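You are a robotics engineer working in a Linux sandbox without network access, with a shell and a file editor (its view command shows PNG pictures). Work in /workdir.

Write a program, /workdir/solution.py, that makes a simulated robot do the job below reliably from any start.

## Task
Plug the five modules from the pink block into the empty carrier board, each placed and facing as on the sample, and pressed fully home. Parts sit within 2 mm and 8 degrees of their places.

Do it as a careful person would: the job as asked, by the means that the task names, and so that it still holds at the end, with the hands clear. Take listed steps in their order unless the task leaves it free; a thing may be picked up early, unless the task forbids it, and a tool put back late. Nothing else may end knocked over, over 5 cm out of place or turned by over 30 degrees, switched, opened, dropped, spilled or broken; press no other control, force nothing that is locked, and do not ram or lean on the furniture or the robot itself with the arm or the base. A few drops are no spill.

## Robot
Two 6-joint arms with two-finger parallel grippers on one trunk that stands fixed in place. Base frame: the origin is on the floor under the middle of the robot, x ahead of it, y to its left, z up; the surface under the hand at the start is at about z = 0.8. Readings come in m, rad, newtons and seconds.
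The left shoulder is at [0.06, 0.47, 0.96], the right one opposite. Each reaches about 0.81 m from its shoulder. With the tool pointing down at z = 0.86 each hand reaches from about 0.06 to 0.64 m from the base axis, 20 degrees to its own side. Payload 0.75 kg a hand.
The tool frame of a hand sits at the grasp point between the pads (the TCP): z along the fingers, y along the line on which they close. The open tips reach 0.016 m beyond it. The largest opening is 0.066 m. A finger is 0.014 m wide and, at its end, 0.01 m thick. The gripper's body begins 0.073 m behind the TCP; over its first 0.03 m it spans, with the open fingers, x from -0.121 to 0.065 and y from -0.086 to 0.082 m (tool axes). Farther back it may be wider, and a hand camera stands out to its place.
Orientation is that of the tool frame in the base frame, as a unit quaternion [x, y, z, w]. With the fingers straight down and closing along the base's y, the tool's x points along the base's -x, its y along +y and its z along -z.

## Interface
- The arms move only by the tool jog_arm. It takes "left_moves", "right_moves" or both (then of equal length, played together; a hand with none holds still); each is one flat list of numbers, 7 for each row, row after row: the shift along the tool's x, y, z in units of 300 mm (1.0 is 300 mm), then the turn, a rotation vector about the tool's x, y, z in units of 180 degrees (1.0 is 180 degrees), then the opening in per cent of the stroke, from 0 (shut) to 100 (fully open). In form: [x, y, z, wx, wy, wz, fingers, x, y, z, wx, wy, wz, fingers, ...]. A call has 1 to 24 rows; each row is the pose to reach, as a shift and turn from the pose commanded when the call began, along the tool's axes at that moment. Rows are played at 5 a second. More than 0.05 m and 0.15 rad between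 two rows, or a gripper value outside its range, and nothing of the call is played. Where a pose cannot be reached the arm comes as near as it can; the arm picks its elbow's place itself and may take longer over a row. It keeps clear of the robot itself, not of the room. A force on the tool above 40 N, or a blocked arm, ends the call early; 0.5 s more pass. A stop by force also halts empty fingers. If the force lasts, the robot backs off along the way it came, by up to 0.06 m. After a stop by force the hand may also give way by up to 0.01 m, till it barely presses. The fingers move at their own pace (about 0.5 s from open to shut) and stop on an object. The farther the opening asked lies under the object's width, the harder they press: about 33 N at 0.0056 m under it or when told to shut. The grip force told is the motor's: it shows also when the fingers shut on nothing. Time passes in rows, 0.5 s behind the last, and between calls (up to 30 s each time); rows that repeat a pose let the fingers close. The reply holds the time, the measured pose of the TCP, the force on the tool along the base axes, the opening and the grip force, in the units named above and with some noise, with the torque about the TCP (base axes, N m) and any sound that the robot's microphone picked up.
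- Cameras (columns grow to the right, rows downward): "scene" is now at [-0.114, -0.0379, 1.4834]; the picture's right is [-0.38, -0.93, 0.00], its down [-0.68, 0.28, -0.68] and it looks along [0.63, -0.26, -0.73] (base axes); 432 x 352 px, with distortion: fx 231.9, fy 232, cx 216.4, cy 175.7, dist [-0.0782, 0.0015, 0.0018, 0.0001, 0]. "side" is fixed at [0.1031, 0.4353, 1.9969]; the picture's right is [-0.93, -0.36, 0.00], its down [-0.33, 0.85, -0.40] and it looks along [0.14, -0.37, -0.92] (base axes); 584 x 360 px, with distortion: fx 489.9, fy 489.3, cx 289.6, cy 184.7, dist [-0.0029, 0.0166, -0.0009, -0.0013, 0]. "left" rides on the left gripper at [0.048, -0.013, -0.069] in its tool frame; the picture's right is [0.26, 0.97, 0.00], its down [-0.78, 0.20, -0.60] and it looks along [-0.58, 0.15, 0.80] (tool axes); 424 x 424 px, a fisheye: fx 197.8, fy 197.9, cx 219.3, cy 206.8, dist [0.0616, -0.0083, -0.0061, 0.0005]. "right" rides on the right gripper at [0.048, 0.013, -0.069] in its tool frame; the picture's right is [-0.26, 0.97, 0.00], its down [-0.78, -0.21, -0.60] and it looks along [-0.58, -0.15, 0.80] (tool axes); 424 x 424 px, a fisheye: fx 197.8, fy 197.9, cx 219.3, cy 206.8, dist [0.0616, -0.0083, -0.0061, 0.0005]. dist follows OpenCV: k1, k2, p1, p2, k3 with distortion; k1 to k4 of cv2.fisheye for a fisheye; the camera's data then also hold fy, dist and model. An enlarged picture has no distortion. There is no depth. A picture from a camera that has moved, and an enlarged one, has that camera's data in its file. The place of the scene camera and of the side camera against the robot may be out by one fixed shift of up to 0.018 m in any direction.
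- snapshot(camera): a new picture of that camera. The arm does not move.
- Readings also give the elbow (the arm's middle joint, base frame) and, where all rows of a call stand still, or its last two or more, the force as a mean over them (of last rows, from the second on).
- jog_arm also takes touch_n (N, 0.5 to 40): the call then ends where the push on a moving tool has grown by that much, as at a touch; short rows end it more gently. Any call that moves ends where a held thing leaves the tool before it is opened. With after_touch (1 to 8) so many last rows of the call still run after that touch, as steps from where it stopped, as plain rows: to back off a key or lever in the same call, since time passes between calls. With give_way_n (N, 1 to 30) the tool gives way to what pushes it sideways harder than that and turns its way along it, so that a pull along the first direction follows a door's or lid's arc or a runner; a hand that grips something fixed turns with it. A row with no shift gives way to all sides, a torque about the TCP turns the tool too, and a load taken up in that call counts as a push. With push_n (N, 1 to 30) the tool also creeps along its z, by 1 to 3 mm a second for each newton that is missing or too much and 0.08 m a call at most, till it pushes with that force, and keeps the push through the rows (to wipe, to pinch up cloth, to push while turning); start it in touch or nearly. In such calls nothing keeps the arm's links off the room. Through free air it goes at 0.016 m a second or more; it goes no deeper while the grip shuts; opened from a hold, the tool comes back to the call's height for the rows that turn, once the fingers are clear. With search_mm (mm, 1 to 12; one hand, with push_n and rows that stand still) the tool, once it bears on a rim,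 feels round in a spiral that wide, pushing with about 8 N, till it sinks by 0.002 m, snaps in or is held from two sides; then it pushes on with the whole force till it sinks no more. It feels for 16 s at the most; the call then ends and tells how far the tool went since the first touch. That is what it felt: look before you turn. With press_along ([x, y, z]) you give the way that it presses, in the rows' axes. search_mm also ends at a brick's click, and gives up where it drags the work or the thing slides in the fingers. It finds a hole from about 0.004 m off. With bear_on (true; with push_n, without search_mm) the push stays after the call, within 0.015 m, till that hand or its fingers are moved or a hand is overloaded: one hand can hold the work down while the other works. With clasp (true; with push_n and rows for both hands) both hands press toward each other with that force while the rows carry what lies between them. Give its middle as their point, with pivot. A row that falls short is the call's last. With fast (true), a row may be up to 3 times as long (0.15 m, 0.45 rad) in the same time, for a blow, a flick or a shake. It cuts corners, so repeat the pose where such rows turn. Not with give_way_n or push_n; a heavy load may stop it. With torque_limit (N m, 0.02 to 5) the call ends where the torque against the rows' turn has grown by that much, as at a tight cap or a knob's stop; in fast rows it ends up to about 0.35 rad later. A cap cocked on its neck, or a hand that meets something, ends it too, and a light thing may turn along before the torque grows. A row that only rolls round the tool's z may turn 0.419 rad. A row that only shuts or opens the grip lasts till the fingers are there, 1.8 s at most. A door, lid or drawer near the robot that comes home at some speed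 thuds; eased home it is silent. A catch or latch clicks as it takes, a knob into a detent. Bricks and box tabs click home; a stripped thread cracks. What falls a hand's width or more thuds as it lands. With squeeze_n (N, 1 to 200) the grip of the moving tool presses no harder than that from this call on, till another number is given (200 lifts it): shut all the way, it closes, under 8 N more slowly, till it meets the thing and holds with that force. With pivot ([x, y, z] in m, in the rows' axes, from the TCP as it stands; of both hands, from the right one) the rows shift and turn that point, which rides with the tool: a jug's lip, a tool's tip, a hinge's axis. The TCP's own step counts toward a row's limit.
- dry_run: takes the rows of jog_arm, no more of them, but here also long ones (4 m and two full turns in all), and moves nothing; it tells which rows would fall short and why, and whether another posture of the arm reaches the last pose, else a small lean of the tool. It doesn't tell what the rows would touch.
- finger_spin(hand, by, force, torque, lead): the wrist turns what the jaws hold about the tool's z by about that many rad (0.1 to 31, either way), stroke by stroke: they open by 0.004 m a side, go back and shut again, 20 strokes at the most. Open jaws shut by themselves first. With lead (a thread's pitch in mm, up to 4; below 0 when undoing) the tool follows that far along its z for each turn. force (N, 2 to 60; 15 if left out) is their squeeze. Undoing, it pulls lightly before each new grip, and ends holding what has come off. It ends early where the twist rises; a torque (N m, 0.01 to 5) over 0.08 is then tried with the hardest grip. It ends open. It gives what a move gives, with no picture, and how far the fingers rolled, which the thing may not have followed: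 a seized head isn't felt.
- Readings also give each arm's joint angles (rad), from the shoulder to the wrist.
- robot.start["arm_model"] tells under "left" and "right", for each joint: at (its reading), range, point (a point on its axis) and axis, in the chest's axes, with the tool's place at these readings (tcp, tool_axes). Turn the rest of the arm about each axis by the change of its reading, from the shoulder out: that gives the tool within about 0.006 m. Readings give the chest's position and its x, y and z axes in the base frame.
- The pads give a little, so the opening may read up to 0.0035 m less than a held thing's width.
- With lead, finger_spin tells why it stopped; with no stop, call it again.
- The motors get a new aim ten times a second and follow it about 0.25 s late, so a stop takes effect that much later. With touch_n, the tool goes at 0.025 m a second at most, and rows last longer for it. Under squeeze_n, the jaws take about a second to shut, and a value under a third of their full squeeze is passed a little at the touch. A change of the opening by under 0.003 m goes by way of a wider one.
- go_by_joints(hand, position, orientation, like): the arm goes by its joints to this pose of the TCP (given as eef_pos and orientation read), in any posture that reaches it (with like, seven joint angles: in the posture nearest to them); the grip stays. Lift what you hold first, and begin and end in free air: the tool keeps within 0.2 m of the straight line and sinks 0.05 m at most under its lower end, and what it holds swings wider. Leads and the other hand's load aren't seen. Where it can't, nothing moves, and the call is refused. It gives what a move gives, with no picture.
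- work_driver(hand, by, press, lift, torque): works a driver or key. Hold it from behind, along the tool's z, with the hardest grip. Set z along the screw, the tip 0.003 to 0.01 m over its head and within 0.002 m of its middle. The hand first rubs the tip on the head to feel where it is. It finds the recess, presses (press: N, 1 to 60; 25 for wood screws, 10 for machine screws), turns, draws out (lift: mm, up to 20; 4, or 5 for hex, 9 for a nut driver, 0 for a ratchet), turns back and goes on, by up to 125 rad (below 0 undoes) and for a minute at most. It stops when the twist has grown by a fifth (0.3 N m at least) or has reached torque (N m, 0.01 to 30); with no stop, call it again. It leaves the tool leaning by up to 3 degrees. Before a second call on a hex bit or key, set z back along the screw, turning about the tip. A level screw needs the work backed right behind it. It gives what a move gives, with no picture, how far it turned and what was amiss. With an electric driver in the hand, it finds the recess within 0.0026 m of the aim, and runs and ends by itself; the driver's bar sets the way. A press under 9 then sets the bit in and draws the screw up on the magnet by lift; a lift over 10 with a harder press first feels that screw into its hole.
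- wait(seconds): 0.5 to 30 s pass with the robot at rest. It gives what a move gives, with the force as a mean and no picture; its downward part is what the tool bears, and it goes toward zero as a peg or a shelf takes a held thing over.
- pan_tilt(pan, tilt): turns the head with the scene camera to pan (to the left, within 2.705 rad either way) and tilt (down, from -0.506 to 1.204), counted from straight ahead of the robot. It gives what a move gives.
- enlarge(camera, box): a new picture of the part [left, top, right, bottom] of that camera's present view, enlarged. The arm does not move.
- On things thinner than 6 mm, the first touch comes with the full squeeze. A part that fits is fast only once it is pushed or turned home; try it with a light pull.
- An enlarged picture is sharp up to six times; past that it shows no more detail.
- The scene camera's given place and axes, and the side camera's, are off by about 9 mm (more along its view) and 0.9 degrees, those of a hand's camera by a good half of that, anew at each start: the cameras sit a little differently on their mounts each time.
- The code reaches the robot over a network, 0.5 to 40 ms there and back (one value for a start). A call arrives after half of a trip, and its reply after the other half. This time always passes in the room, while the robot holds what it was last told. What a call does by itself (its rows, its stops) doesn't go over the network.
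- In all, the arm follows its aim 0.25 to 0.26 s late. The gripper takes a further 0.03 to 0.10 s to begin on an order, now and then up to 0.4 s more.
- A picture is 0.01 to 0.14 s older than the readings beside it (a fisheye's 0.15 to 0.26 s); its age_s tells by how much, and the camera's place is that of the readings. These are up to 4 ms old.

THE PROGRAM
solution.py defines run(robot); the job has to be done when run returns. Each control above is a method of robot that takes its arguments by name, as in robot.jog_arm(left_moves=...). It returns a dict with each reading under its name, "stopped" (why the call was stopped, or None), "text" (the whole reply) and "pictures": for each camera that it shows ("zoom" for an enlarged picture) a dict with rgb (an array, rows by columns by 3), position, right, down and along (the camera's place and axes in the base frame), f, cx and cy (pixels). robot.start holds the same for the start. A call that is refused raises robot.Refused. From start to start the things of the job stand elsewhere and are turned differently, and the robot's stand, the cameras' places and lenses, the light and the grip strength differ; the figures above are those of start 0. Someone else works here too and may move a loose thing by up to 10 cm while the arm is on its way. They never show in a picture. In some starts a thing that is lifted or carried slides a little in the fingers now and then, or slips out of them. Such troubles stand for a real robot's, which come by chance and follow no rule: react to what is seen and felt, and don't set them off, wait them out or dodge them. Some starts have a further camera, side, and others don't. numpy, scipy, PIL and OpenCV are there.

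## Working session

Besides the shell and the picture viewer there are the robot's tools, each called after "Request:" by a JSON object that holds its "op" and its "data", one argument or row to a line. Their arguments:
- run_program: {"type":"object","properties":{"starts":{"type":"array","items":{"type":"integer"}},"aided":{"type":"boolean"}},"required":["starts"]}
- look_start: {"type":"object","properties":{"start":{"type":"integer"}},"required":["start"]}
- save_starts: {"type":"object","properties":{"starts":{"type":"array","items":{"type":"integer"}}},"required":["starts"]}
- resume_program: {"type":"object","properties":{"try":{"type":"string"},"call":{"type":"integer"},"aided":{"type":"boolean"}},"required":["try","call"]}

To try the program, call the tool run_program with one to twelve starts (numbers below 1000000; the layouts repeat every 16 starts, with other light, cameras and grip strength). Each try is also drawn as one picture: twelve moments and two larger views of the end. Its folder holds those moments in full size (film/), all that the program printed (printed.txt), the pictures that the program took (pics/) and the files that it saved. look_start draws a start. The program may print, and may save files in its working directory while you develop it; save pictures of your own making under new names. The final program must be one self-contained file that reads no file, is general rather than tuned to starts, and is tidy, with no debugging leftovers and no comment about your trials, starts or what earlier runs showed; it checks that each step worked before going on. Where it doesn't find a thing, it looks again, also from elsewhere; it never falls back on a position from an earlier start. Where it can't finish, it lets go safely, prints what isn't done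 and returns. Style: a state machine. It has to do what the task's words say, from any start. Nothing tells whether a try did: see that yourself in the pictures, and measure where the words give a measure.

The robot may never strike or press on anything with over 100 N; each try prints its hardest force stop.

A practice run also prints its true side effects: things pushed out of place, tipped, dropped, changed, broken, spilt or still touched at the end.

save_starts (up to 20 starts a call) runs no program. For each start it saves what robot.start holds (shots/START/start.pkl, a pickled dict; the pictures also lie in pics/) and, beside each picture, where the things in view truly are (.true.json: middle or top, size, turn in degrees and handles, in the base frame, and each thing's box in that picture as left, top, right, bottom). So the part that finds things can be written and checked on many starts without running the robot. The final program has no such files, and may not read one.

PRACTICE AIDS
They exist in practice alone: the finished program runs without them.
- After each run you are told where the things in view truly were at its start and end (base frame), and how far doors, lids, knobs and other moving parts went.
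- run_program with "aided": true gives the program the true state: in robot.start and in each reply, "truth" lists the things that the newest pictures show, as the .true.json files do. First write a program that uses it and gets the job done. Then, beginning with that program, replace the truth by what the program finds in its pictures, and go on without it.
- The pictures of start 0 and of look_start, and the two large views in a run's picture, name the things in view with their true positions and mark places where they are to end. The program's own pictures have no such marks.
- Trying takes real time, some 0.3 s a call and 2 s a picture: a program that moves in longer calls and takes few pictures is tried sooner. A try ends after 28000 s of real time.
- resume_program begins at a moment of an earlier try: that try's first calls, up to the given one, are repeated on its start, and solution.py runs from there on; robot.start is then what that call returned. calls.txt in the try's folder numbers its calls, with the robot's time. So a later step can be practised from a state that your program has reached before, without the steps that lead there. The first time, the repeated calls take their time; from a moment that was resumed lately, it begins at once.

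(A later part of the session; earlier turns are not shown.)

View /workdir/v/t2.png

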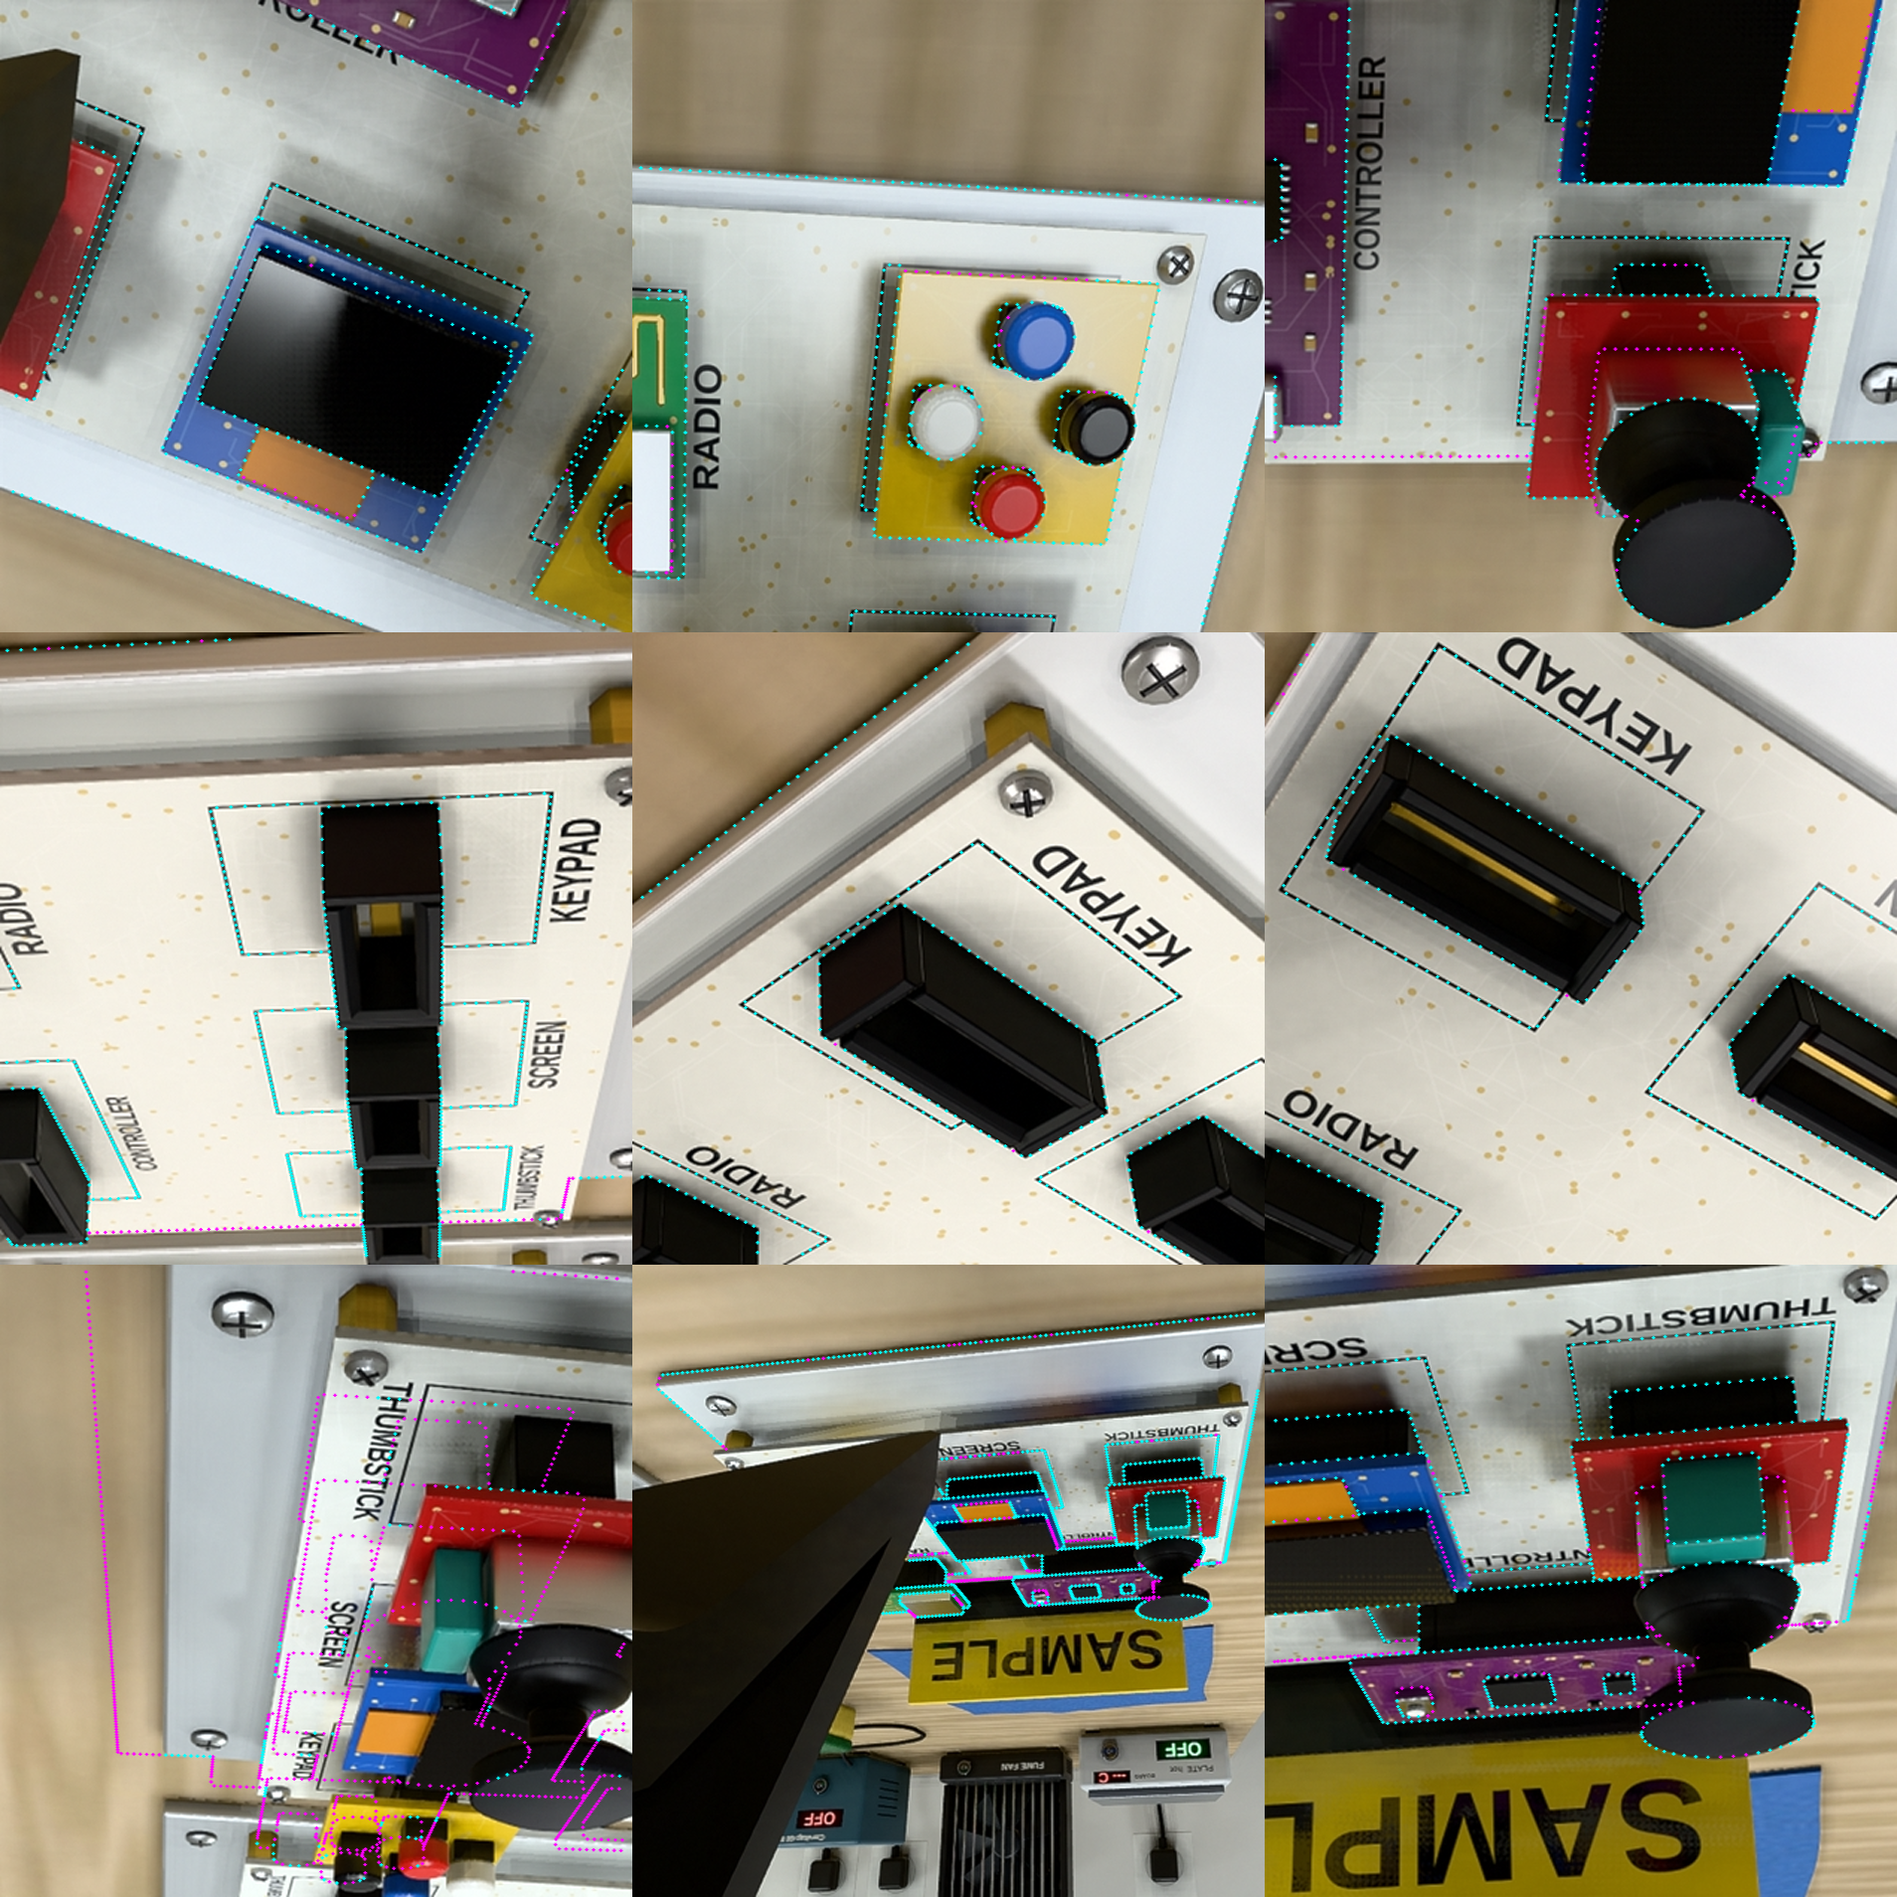

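```bash
cd /workdir; ls; ls dev runs; cat dev/lib.py; cat solution.py
```

```text
dev
pics
runs
shots
solution.py
start0
tile.py
v
dev:
__pycache__
all.pkl
ba.py
board.pkl
fit_all.py
fit_board.py
fit_fing.py
lib.py
rect.py
rect2.py
sample.pkl
t1.py
vis.py

runs:
002_start0
003_start0
004_start0
005_start0
import numpy as np, cv2, pickle, math
from scipy.spatial.transform import Rotation as Rot
np.set_printoptions(precision=4,suppress=True,linewidth=200)
def T_(R=np.eye(3),p=(0,0,0)):
    T=np.eye(4);T[:3,:3]=R;T[:3,3]=p;return T
def inv(T): return T_(T[:3,:3].T,-T[:3,:3].T@T[:3,3])
def rv(v): return cv2.Rodrigues(np.asarray(v,float))[0]
def lg(R): return Rot.from_matrix(R).as_rotvec()
def ap(T,P): return np.asarray(P,float)@T[:3,:3].T+T[:3,3]
DOWN=np.diag([-1.,1,-1])
def down(p,yaw=0,pitch=0,roll=0):
    return T_(rv([0,0,np.radians(yaw)])@DOWN@rv([0,np.radians(pitch),0])@rv([np.radians(roll),0,0]),p)
def camT(pic):
    R=np.array([pic['right'],pic['down'],pic['along']],float).T
    u,_,vt=np.linalg.svd(R); return T_(u@vt,pic['position'])
def proj(pic,Pc):
    Pc=np.atleast_2d(Pc); f=pic['f']; fy=pic.get('fy',f); m=pic.get('model')
    if m=='fisheye':
        r=np.hypot(Pc[:,0],Pc[:,1])+1e-12; th=np.arctan2(r,Pc[:,2]);k=pic['dist']
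        s=th*(1+k[0]*th**2+k[1]*th**4+k[2]*th**6+k[3]*th**8)/r
        x,y=Pc[:,0]*s,Pc[:,1]*s
    else:
        x,y=Pc[:,0]/Pc[:,2],Pc[:,1]/Pc[:,2]
        if m=='radial':
            k=pic['dist'];r2=x*x+y*y;g=1+k[0]*r2+k[1]*r2*r2+k[4]*r2**3
            x,y=x*g+2*k[2]*x*y+k[3]*(r2+2*x*x),y*g+k[2]*(r2+2*y*y)+2*k[3]*x*y
    return np.c_[f*x+pic['cx'],fy*y+pic['cy']]
class Kin:
    J=[0,1,3,4,5,6]
    def __init__(s,m,chest=(0,0,0.96)):
        s.q0=np.array(m['at'])[s.J];s.rng=np.array(m['range'])[s.J]
        s.P=np.array(m['point'])[s.J]+chest;s.A=np.array(m['axis'])[s.J];s.A/=np.linalg.norm(s.A,axis=1)[:,None]
        u,_,vt=np.linalg.svd(np.array(m['tool_axes']).T)
        s.T0=T_(u@vt,np.array(m['tcp'])+chest)
    def fk(s,q,jac=False):
        T=np.eye(4);ax=[];pt=[]
        for i in range(6):
            ax.append(T[:3,:3]@s.A[i]);pt.append(ap(T,s.P[i]))
            R=rv(s.A[i]*(q[i]-s.q0[i]));T=T@T_(R,s.P[i]-R@s.P[i])
        T=T@s.T0
        if not jac: return T
        ax=np.array(ax);return T,np.r_[np.cross(ax,T[:3,3]-np.array(pt)).T,ax.T]
    def ik(s,T,q):
        q=np.array(q,float)
        for i in range(60):
            C,J=s.fk(q,True);e=np.r_[T[:3,3]-C[:3,3],lg(T[:3,:3]@C[:3,:3].T)]
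            if np.abs(e).max()<1e-7:break
            d=np.linalg.solve(J.T@J+1e-6*np.eye(6),J.T@e);q+=d*min(1,0.3/np.abs(d).max())
        return q
class Bot:
    def __init__(s,robot):
        s.robot=robot;s.r=robot.start;s.log=[];s.cams={c:{k:v for k,v in p.items() if k!='rgb'} for c,p in robot.start['pictures'].items()}
        s.cmd={h:s.pose(h) for h in('left','right')};s.grip={'left':100,'right':100}
        s.kin={h:Kin(robot.start['arm_model'][h]) for h in s.cmd} if 'arm_model' in robot.start else None
        s.mount={h:inv(s.pose(h))@camT(s.cams[h]) for h in s.cmd if h in s.cams}
        s.log.append(('start',{},robot.start,dict(s.cmd),''))
    def pose(s,h,r=None):
        r=r or s.r;return T_(Rot.from_quat(r[h+'_orientation']).as_matrix(),r[h+'_eef_pos'])
    def q(s,h): return np.array(s.r[h+'_joint angles'])[Kin.J]
    def call(s,name,tag='',**k):
        r=getattr(s.robot,name)(**k)
        if 'left_eef_pos' in r:s.r=r
        s.log.append((name,k,r,dict(s.cmd),tag));return r
    def rows(s,h,Ts,grips=None,tag='',**k):
        grips=grips or [s.grip[h]]*len(Ts);r=None
        for i in range(0,len(Ts),24):
            rows=[]
            for T,g in zip(Ts[i:i+24],grips[i:i+24]):
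                D=inv(s.cmd[h])@T;rows+=list(D[:3,3]/0.3)+list(lg(D[:3,:3])/np.pi)+[g]
            s.cmd[h]=T;s.grip[h]=g
            r=s.call('jog_arm',tag=tag,**{h+'_moves':[float(x) for x in rows]},**k)
            if r['stopped']:print('STOP',r['stopped']);s.cmd[h]=s.pose(h);break
        return r
    def path(s,A,B,step=0.03,turn=0.12):
        d=B[:3,3]-A[:3,3];w=lg(A[:3,:3].T@B[:3,:3]);n=max(1,math.ceil(max(np.linalg.norm(d)/step,np.linalg.norm(w)/turn)))
        return [T_(A[:3,:3]@rv(w*i/n),A[:3,3]+d*i/n) for i in range(1,n+1)]
    def go(s,h,*Ts,grip=None,hold=1,step=0.03,**k):
        P=[];A=s.cmd[h]
        for T in Ts:P+=s.path(A,T,step);A=T
        P+=[A]*hold
        if grip is not None:s.grip[h]=grip
        return s.rows(h,P,**k)
    def zoom(s,h,p,rad,tag='',tool=False):
        C=camT(s.cams[h]) if h not in s.mount else s.pose(h)@s.mount[h]
        if tool:p=ap(s.pose(h),p)
        c=ap(inv(C),p);n=c/np.linalg.norm(c);a=np.cross(n,[0,1,0]);a/=np.linalg.norm(a);b=np.cross(n,a)
        t=np.linspace(0,2*np.pi,16)[:,None];uv=proj(s.cams[h],c+rad*(np.cos(t)*a+np.sin(t)*b))
        H,W=s.robot.start['pictures'][h]['rgb'].shape[:2] if h in s.robot.start['pictures'] else (424,424)
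        box=[int(max(0,uv[:,0].min())),int(max(0,uv[:,1].min())),int(min(W,uv[:,0].max()+1)),int(min(H,uv[:,1].max()+1))]
        r=s.call('enlarge',tag=tag,camera=h,box=box);r['pictures']['zoom']['cam']=h;return r['pictures']['zoom']
    def snap(s,h,tag=''): return s.call('snapshot',tag=tag,camera=h)['pictures'][h]
    def aim(s,h,p,dist,az,el,roll=0):
        """tool pose that puts the camera at dist from p, seen from azimuth az and elevation el, looking at p"""
        az,el=np.radians([az,el]);d=np.array([np.cos(az)*np.cos(el),np.sin(az)*np.cos(el),np.sin(el)])
        z=-d;x=np.array([np.sin(az),-np.cos(az),0]);y=np.cross(z,x)
        return T_(np.c_[x,y,z]@rv([0,0,np.radians(roll)]),np.array(p)+dist*d)@inv(s.mount[h])
    def save(s,n='log.pkl'): pickle.dump(s.log,open(n,'wb'))
import sys; sys.path.insert(0,'/workdir/dev')
from lib import *
def run(robot):
    b=Bot(robot)
    try: go(b)
    finally: b.save()
def go(b):
    L=[0.30,0.08,0.93]
    b.go('left',down(L,0))
    T=b.aim('right',[0.30,0.08,0.98],0.36,-90,0);b.go('right',T,hold=3)
    b.zoom('right',[0.30,0.08,1.03],0.17,tag='grip');b.zoom('right',[0.30,0.08,0.955],0.06,tag='grip')
    b.go('left',down(L,-90),hold=3)
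    b.zoom('right',[0.30,0.08,1.03],0.17,tag='grip');b.zoom('right',[0.30,0.08,0.955],0.075,tag='grip')
    b.rows('left',[b.cmd['left']]*4,[30]*4)
    b.zoom('right',[0.30,0.08,0.93],0.04,tag='grip')
    b.go('left',down(L,0),hold=3)
    b.zoom('right',[0.30,0.08,0.93],0.04,tag='grip')
    b.go('left',down(L,-45),hold=3)
    b.zoom('right',[0.30,0.08,1.03],0.17,tag='grip');b.zoom('right',[0.30,0.08,0.94],0.05,tag='grip')
    b.go('left',down([0.3,0.35,1.0],0),grip=100)
    p=np.array([0.352,0.035,0.815])
    for d,az,el in ((0.16,-90,28),(0.14,-130,40),(0.14,-175,45),(0.13,-120,75)):
        T=b.aim('right',p,d,az,el); print(T[:3,3])
        b.go('right',T_(T[:3,:3],T[:3,3]+[0,0,0.03]),T,hold=3)
        b.zoom('right',p+[0.02,0.04,0],0.085,tag='carrier');b.zoom('right',p,0.028,tag='sock')
    b.go('right',down([0.33,-0.35,1.0],0))
    p=np.array([0.352,0.295,0.83])
    for d,az,el in ((0.17,100,25),(0.17,175,25)):
        T=b.aim('left',p,d,az,el); print(T[:3,3])
        b.go('left',T_(T[:3,:3],T[:3,3]+[0,0,0.05]),T,hold=3)
        b.zoom('left',p+[0.02,-0.04,0],0.085,tag='sample');b.zoom('left',p,0.035,tag='sm');b.zoom('left',p+[0,-0.065,0],0.045,tag='sm')
```

```bash
cd /workdir; cat dev/vis.py; cat dev/fit_fing.py
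```

```text
import numpy as np, cv2, math
from scipy.spatial import ConvexHull
from scipy.spatial.transform import Rotation
np.set_printoptions(precision=3,suppress=True,linewidth=200)

def frame(R=np.eye(3), p=(0, 0, 0)):
    T = np.eye(4); T[:3, :3] = R; T[:3, 3] = p
    return T
def inv(T): return frame(T[:3, :3].T, -T[:3, :3].T @ T[:3, 3])
def turn(v): return cv2.Rodrigues(np.asarray(v, float))[0]
def turn_of(R): return Rotation.from_matrix(R).as_rotvec()
def apply(T, P): return np.asarray(P, float) @ T[:3, :3].T + T[:3, 3]
def unit(v): return v / (np.linalg.norm(v, axis=-1, keepdims=True) + 1e-12)

class View:
    def __init__(self, pic):
        self.pic = pic
        self.rgb = np.asarray(pic['rgb'], np.float32)
        u, _, vt = np.linalg.svd(np.array([pic['right'], pic['down'], pic['along']], float).T)
        self.pose = frame(u @ vt, 1000 * np.asarray(pic['position']))
        self.f = np.array([pic['f'], pic.get('fy', pic['f'])])
        self.centre = np.array([pic['cx'], pic['cy']])
        self.size = np.array(self.rgb.shape[1::-1])
    def project(self, P):
        xy, z = P[..., :2], P[..., 2:]
        model, k = self.pic.get('model'), self.pic.get('dist')
        if model == 'fisheye':
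            r = np.linalg.norm(xy, axis=-1, keepdims=True) + 1e-9
            a = np.arctan2(r, z)
            xy = xy / r * a * (1 + k[0] * a**2 + k[1] * a**4 + k[2] * a**6 + k[3] * a**8)
        else:
            xy = xy / np.maximum(z, 1.0)
            if model == 'radial':
                r2 = np.minimum((xy**2).sum(-1, keepdims=True), 3.0)
                xy = xy * (1 + k[0] * r2 + k[1] * r2**2)
        return xy * self.f + self.centre
    def inside(self, uv, margin=0):
        return np.all((uv >= margin) & (uv <= self.size - 1 - margin), axis=-1)
def sample(image, uv):
    uv = uv.astype(np.float32)
    return cv2.remap(image, uv[..., 0], uv[..., 1], cv2.INTER_LINEAR, borderMode=cv2.BORDER_REPLICATE)

PAINT = dict(black=(20,20,20), white=(215,215,210), metal=(175,175,175), plate=(200,205,215), red=(175,25,30), yellow=(210,175,20),
    blue=(20,75,170), green=(20,125,60), purple=(100,30,95), orange=(215,130,40), teal=(35,135,125), gold=(190,160,60), pink=(230,150,160))

def box(x, y, z0, z1, sx, sy):
    return np.array([(x + i * sx / 2, y + j * sy / 2, z) for i in (-1, 1) for j in (-1, 1) for z in (z0, z1)])
def disc(x, y, z0, z1, r, r1=None, n=20):
    a = np.arange(n) * 2 * np.pi / n
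    return np.vstack([np.c_[x + q * np.cos(a), y + q * np.sin(a), np.full(n, z)] for z, q in ((z0, r), (z1, r1 or r))])

class Shape:
    """parts: (vertices, paint, weight); lines: (a, b)"""
    def __init__(self, parts, lines=(), spacing=1.5):
        self.parts = parts
        planes, self.first, rows, verts = [], [], [], []
        base = 0
        for k, (V, paint, weight) in enumerate(parts):
            hull = ConvexHull(V)
            self.first.append(sum(map(len, planes)))
            planes.append(np.unique(hull.equations.round(6), axis=0))
            for f, (tri, others) in enumerate(zip(hull.simplices, hull.neighbors)):
                for c, g in enumerate(others):
                    n1, n2 = hull.equations[f, :3], hull.equations[g, :3]
                    if g > f and n1 @ n2 < 0.9999 and weight:
                        i, j = np.delete(tri, c)
                        n = max(1, int(np.linalg.norm(V[i] - V[j]) / spacing))
                        rows += [(base + i, base + j, (s + 0.5) / n, k, weight, *n1, *n2) for s in range(n)]
            verts.append(V); base += len(V)
        for a, b in lines:
            n = max(1, int(np.linalg.norm(np.subtract(a, b)) / spacing))
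            rows += [(base, base + 1, (s + 0.5) / n, -1, 1, 0, 0, 1, 0, 0, -1) for s in range(n)]
            verts.append([a, b]); base += 2
        self.planes = np.vstack(planes); self.verts = np.vstack(verts)
        rows = np.array(rows).reshape(-1, 11)
        self.i, self.j, self.owner = (rows[:, c].astype(int) for c in (0, 1, 3))
        self.s, self.weight, self.n1, self.n2 = rows[:, 2:3], rows[:, 4], rows[:, 5:8], rows[:, 8:11]
        self.points = self.verts[self.i] * (1 - self.s) + self.verts[self.j] * self.s
        self.along = unit(self.verts[self.j] - self.verts[self.i])
        self.paint = np.array([PAINT[p[1]] for p in parts], float)
    def cast(self, eye, P):
        """first part on the ray from the eye through each point: (mm before the point, part or -1)"""
        length = np.linalg.norm(P - eye, axis=1, keepdims=True)
        slope = (P - eye) / length @ self.planes[:, :3].T
        t = -(self.planes[:, :3] @ eye + self.planes[:, 3]) / np.where(np.abs(slope) < 1e-9, 1e-9, slope)
        enter = np.maximum.reduceat(np.where(slope <= -1e-9, t, -np.inf), self.first, axis=1)
        leave = np.minimum.reduceat(np.where(slope > -1e-9, t, np.inf), self.first, axis=1)
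        enter = np.where((enter < leave - 0.05) & (leave > 0), enter, np.inf)
        first = enter.min(1)
        return length[:, 0] - first, np.where(np.isfinite(first), enter.argmin(1), -1)

def opponent(c, lum=0.4):
    r, g, b = c[..., 0], c[..., 1], c[..., 2]
    return np.stack([lum * (r + g + b) / 1.732, (r - g) / 1.414, (r + g - 2 * b) / 2.449], -1)
def tone(c):
    """colour with most of the shading taken out"""
    s = c.sum(-1, keepdims=True) / 3 + 30
    o = opponent(c) / s
    o[..., 0] = 0.6 * np.log(s[..., 0])
    return o

def outline(view, shape, T, screens=()):
    eye = inv(T)[:3, 3]
    ray = shape.points - eye
    f1, f2 = (shape.n1 * ray).sum(1), (shape.n2 * ray).sum(1)
    idx = np.flatnonzero(f1 * f2 < 0)
    idx = idx[view.inside(view.project(apply(T, shape.points[idx])), 4)]
    P = shape.points[idx]
    out = unit(np.cross(shape.along[idx], P - eye))
    side = (out * (shape.n1[idx] + shape.n2[idx])).sum(1)
    out *= np.where(side < 0, -1, 1)[:, None]
    scale = np.linalg.norm(P - eye, axis=1, keepdims=True) / view.f[0]
    line = shape.owner[idx] < 0
    depth, behind = shape.cast(eye, P + out * scale * 2.0)
    ok = shape.cast(eye, P + out * 0.05)[0] < 0.3 + 3 * line
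    ok &= np.where(line, shape.cast(eye, P - out * scale * 3)[1] == shape.cast(eye, P + out * scale * 3)[1], True)
    inner = shape.paint[shape.owner[idx]]
    outer = np.where(behind[:, None] >= 0, shape.paint[behind], np.nan)
    ok &= np.where(line, outer.sum(1) > 400, ~(np.abs(inner - outer).sum(1) < 60))
    for other, To, margin in screens:
        M = inv(To) @ T
        for d in (-margin, margin):
            ok &= other.cast(apply(M, eye), apply(M, P + out * d))[0] < -1e-3 - 0
    idx, P, out, inner, outer = idx[ok], P[ok], out[ok], inner[ok], outer[ok]
    uv = view.project(apply(T, P))
    tang = unit(view.project(apply(T, P + 0.1 * shape.along[idx])) - uv)
    normal = np.c_[tang[:, 1], -tang[:, 0]]
    normal *= np.sign(((view.project(apply(T, P + 0.1 * out)) - uv) * normal).sum(1))[:, None]
    return idx, uv, normal, inner, outer

def find_edges(view, shape, T, reach, screens=(), keep=3):
    idx, uv, normal, inner, outer = outline(view, shape, T, screens)
    if len(idx) < 8: return idx, uv, normal, np.zeros((len(idx), keep)), np.zeros((len(idx), keep))
    t = np.arange(-reach - 3, reach + 3.01, 0.5)
    tang = np.c_[-normal[:, 1], normal[:, 0]]
    grid = uv[:, None] + t[None, :, None] * normal[:, None]
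    prof = sum(sample(view.rgb, grid + d * tang[:, None]) for d in (-1.5, -0.5, 0.5, 1.5)) / 4
    at = lambda d: prof[:, 6 + d: prof.shape[1] - 6 + d]
    t = t[6:-6]
    ci, co = (at(-3) + at(-4)) / 2, (at(3) + at(4)) / 2
    want = tone(inner)[:, None] - np.where(np.isnan(outer[:, None]), tone(co), tone(np.nan_to_num(outer))[:, None])
    match = ((tone(ci) - tone(co)) * unit(want)).sum(-1)
    slope = ((at(-1) - at(1)) * unit(ci - co)).sum(-1)
    strength = np.minimum(match / 0.25, 1.0) * np.minimum(slope / 14, 1.0) * (match > 0) * (slope > 0)
    grey = prof.mean(-1); g = lambda d: grey[:, 6 + d: grey.shape[1] - 6 + d]
    flank = np.minimum(g(-5), g(5))
    ridge = (g(-3) + g(3)) / 2 - (g(-1) + 2 * g(0) + g(1)) / 4
    line = shape.owner[idx] < 0
    slope[line] = ridge[line]
    strength[line] = np.clip((flank - g(0)) / (0.12 * flank + 4), 0, 1)[line]
    peak = np.zeros_like(slope, bool)
    peak[:, 1:-1] = (slope[:, 1:-1] >= slope[:, :-2]) & (slope[:, 1:-1] > slope[:, 2:])
    rank = np.where(peak, strength + 1e-4 * slope, 0)
    best = np.clip(np.argsort(-rank, axis=1)[:, :keep], 1, len(t) - 2)
    pick = lambda a, d=0: np.take_along_axis(a, best + d, 1)
    a, b, c = pick(slope, -1), pick(slope), pick(slope, 1)
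    offset = t[best] + 0.5 * np.clip(0.5 * (a - c) / np.minimum(a - 2 * b + c, -1e-6), -0.5, 0.5)
    return idx, uv, normal, offset, np.where(pick(rank) > 0.15, pick(strength), 0)

def jacobian(view, T, P, normal):
    Pc = apply(T, P); uv = view.project(Pc)
    G = np.stack([((view.project(Pc + 0.01 * e) - uv) * normal).sum(1) / 0.01 for e in np.eye(3)], 1)
    return np.c_[G, np.cross(Pc - T[:3, 3], G)]

def track(view, shape, T, reaches=(12, 6, 3, 2), screens=(), prior=(30, 0.3)):
    T0 = T
    stiff = np.diag(np.repeat(1 / np.square(prior), 3))
    for reach in reaches:
        idx, uv, normal, offset, strength = find_edges(view, shape, T, reach, screens)
        if len(idx) < 8: return T, 0.0, None
        P = shape.points[idx]; rows = np.arange(len(idx))
        for width in np.geomspace(reach, max(0.5, reach / 5), 6):
            miss = offset - ((view.project(apply(T, P)) - uv) * normal).sum(1)[:, None]
            w = strength / (1 + (miss / width) ** 2) ** 2
            k = w.argmax(1); miss, w = miss[rows, k], w[rows, k] * shape.weight[idx]
            J = jacobian(view, T, P, normal)
            H = J.T @ (J * w[:, None]) / max(width,1)**2 + stiff
            away = np.r_[T[:3, 3] - T0[:3, 3], turn_of(T[:3, :3] @ T0[:3, :3].T)]
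            d = np.linalg.solve(H, J.T @ (w * miss) / max(width,1)**2 - stiff @ away)
            T = frame(turn(d[3:]) @ T[:3, :3], T[:3, 3] + d[:3])
    good = (np.abs(miss) < 1.0) & (strength[rows, k] > 0)
    return T, float(np.average(good, weights=shape.weight[idx])), dict(idx=idx, uv=view.project(apply(T,P)), normal=normal, miss=miss, w=w, good=good, H=H)

def draw(view, shape, T, info=None, s=2, screens=()):
    im = cv2.resize(view.rgb.astype(np.uint8), None, fx=s, fy=s, interpolation=cv2.INTER_CUBIC)
    if info is None:
        idx, uv, *_ = outline(view, shape, T, screens); good = np.ones(len(uv), bool)
    else: uv, good = info['uv'], info['good']
    for p, g in zip(uv, good):
        cv2.circle(im, tuple(int(x) for x in ((p + 0.5) * s - 0.5) * 16), 18, (0, 255, 255) if g else (255, 0, 255), -1, cv2.LINE_AA, 4)
    return im
def wr(n, im): cv2.imwrite('/workdir/v/' + n + '.png', im[:, :, ::-1])
def mosaic(n, ims, cols=3):
    h = max(i.shape[0] for i in ims); w = max(i.shape[1] for i in ims)
    W = np.zeros((h * -(-len(ims) // cols), w * min(cols, len(ims)), 3), np.uint8)
    for k, i in enumerate(ims): W[h * (k // cols):, w * (k % cols):][:i.shape[0], :i.shape[1]] = i
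    wr(n, W)
from ba import *
th=dict(a=4.9,i0=-0.3,t0=1.8,b1=21.3,b2=13.5,i1=4.2,o1=21.2)
sig={k:3. for k in th}
def fingers(t,gap):
    out=[]
    for s in (-1,1):
        V=[(x,s*(gap/2+y),16) for x in(-t['a'],t['a']) for y in (t['i0'],t['i0']+t['t0'])]+[(x,s*(gap/2+y),-28) for x in(-t['b1'],t['b2']) for y in (t['i1'],t['o1'])]
        out.append(np.array(V))
    return out
L=log('004_start0');items=[];last=None
for n,k,r,c,tag in L:
    if 'left_eef_pos' in r:last=r
    if tag=='fing':
        h=k['camera'];v=View(r['pictures']['zoom']);gap=1000*last[h+'_finger_gap']
        if gap<5: continue
        M=inv(toolpose(L[0][2],h))@View(L[0][2]['pictures'][h]).pose
        for j in range(6): th[h+str(j)]=0.;sig[h+str(j)]=4 if j<3 else 0.5
        def build(t,h=h,gap=gap,M=M):
            E=M@frame(turn(np.radians([t[h+str(j)] for j in(3,4,5)])),[t[h+str(j)] for j in(0,1,2)])
            return [(apply(inv(E),V),'black',1) for V in fingers(t,gap)],[]
        items.append(dict(view=v,build=build,T=np.eye(4),free=False))

def slide(v,sh,span=12,step=1.5):
    idx,uv,nor,*_=outline(v,sh,np.eye(4));P=sh.points[idx][::3];nor=nor[::3]
    g=np.log(cv2.GaussianBlur(v.rgb.max(-1),(0,0),3)+30)
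    a=np.arange(-span,span+.1,step);D=np.stack(np.meshgrid(a,a,a),-1).reshape(-1,3)
    U=v.project(P[None]-D[:,None]);s=np.clip(sample(g,U+5*nor)-sample(g,U-5*nor),-1,0.8).mean(1)
    return D[s.argmax()]
for h,it in(('left',items[0]),('right',items[3])):
    d=slide(it['view'],Shape(*it['build'](th),spacing=0.7));print(d)
    for j in range(3): th[h+str(j)]=d[j]
th=bundle2(items,th,sig,iters=(20,12,12,8,6,4,3,2,2),spacing=0.7)
mosaic('t',[draw(i['view'],i['sh'],i['T'],i['I'],1.5) for i in items],3)
```

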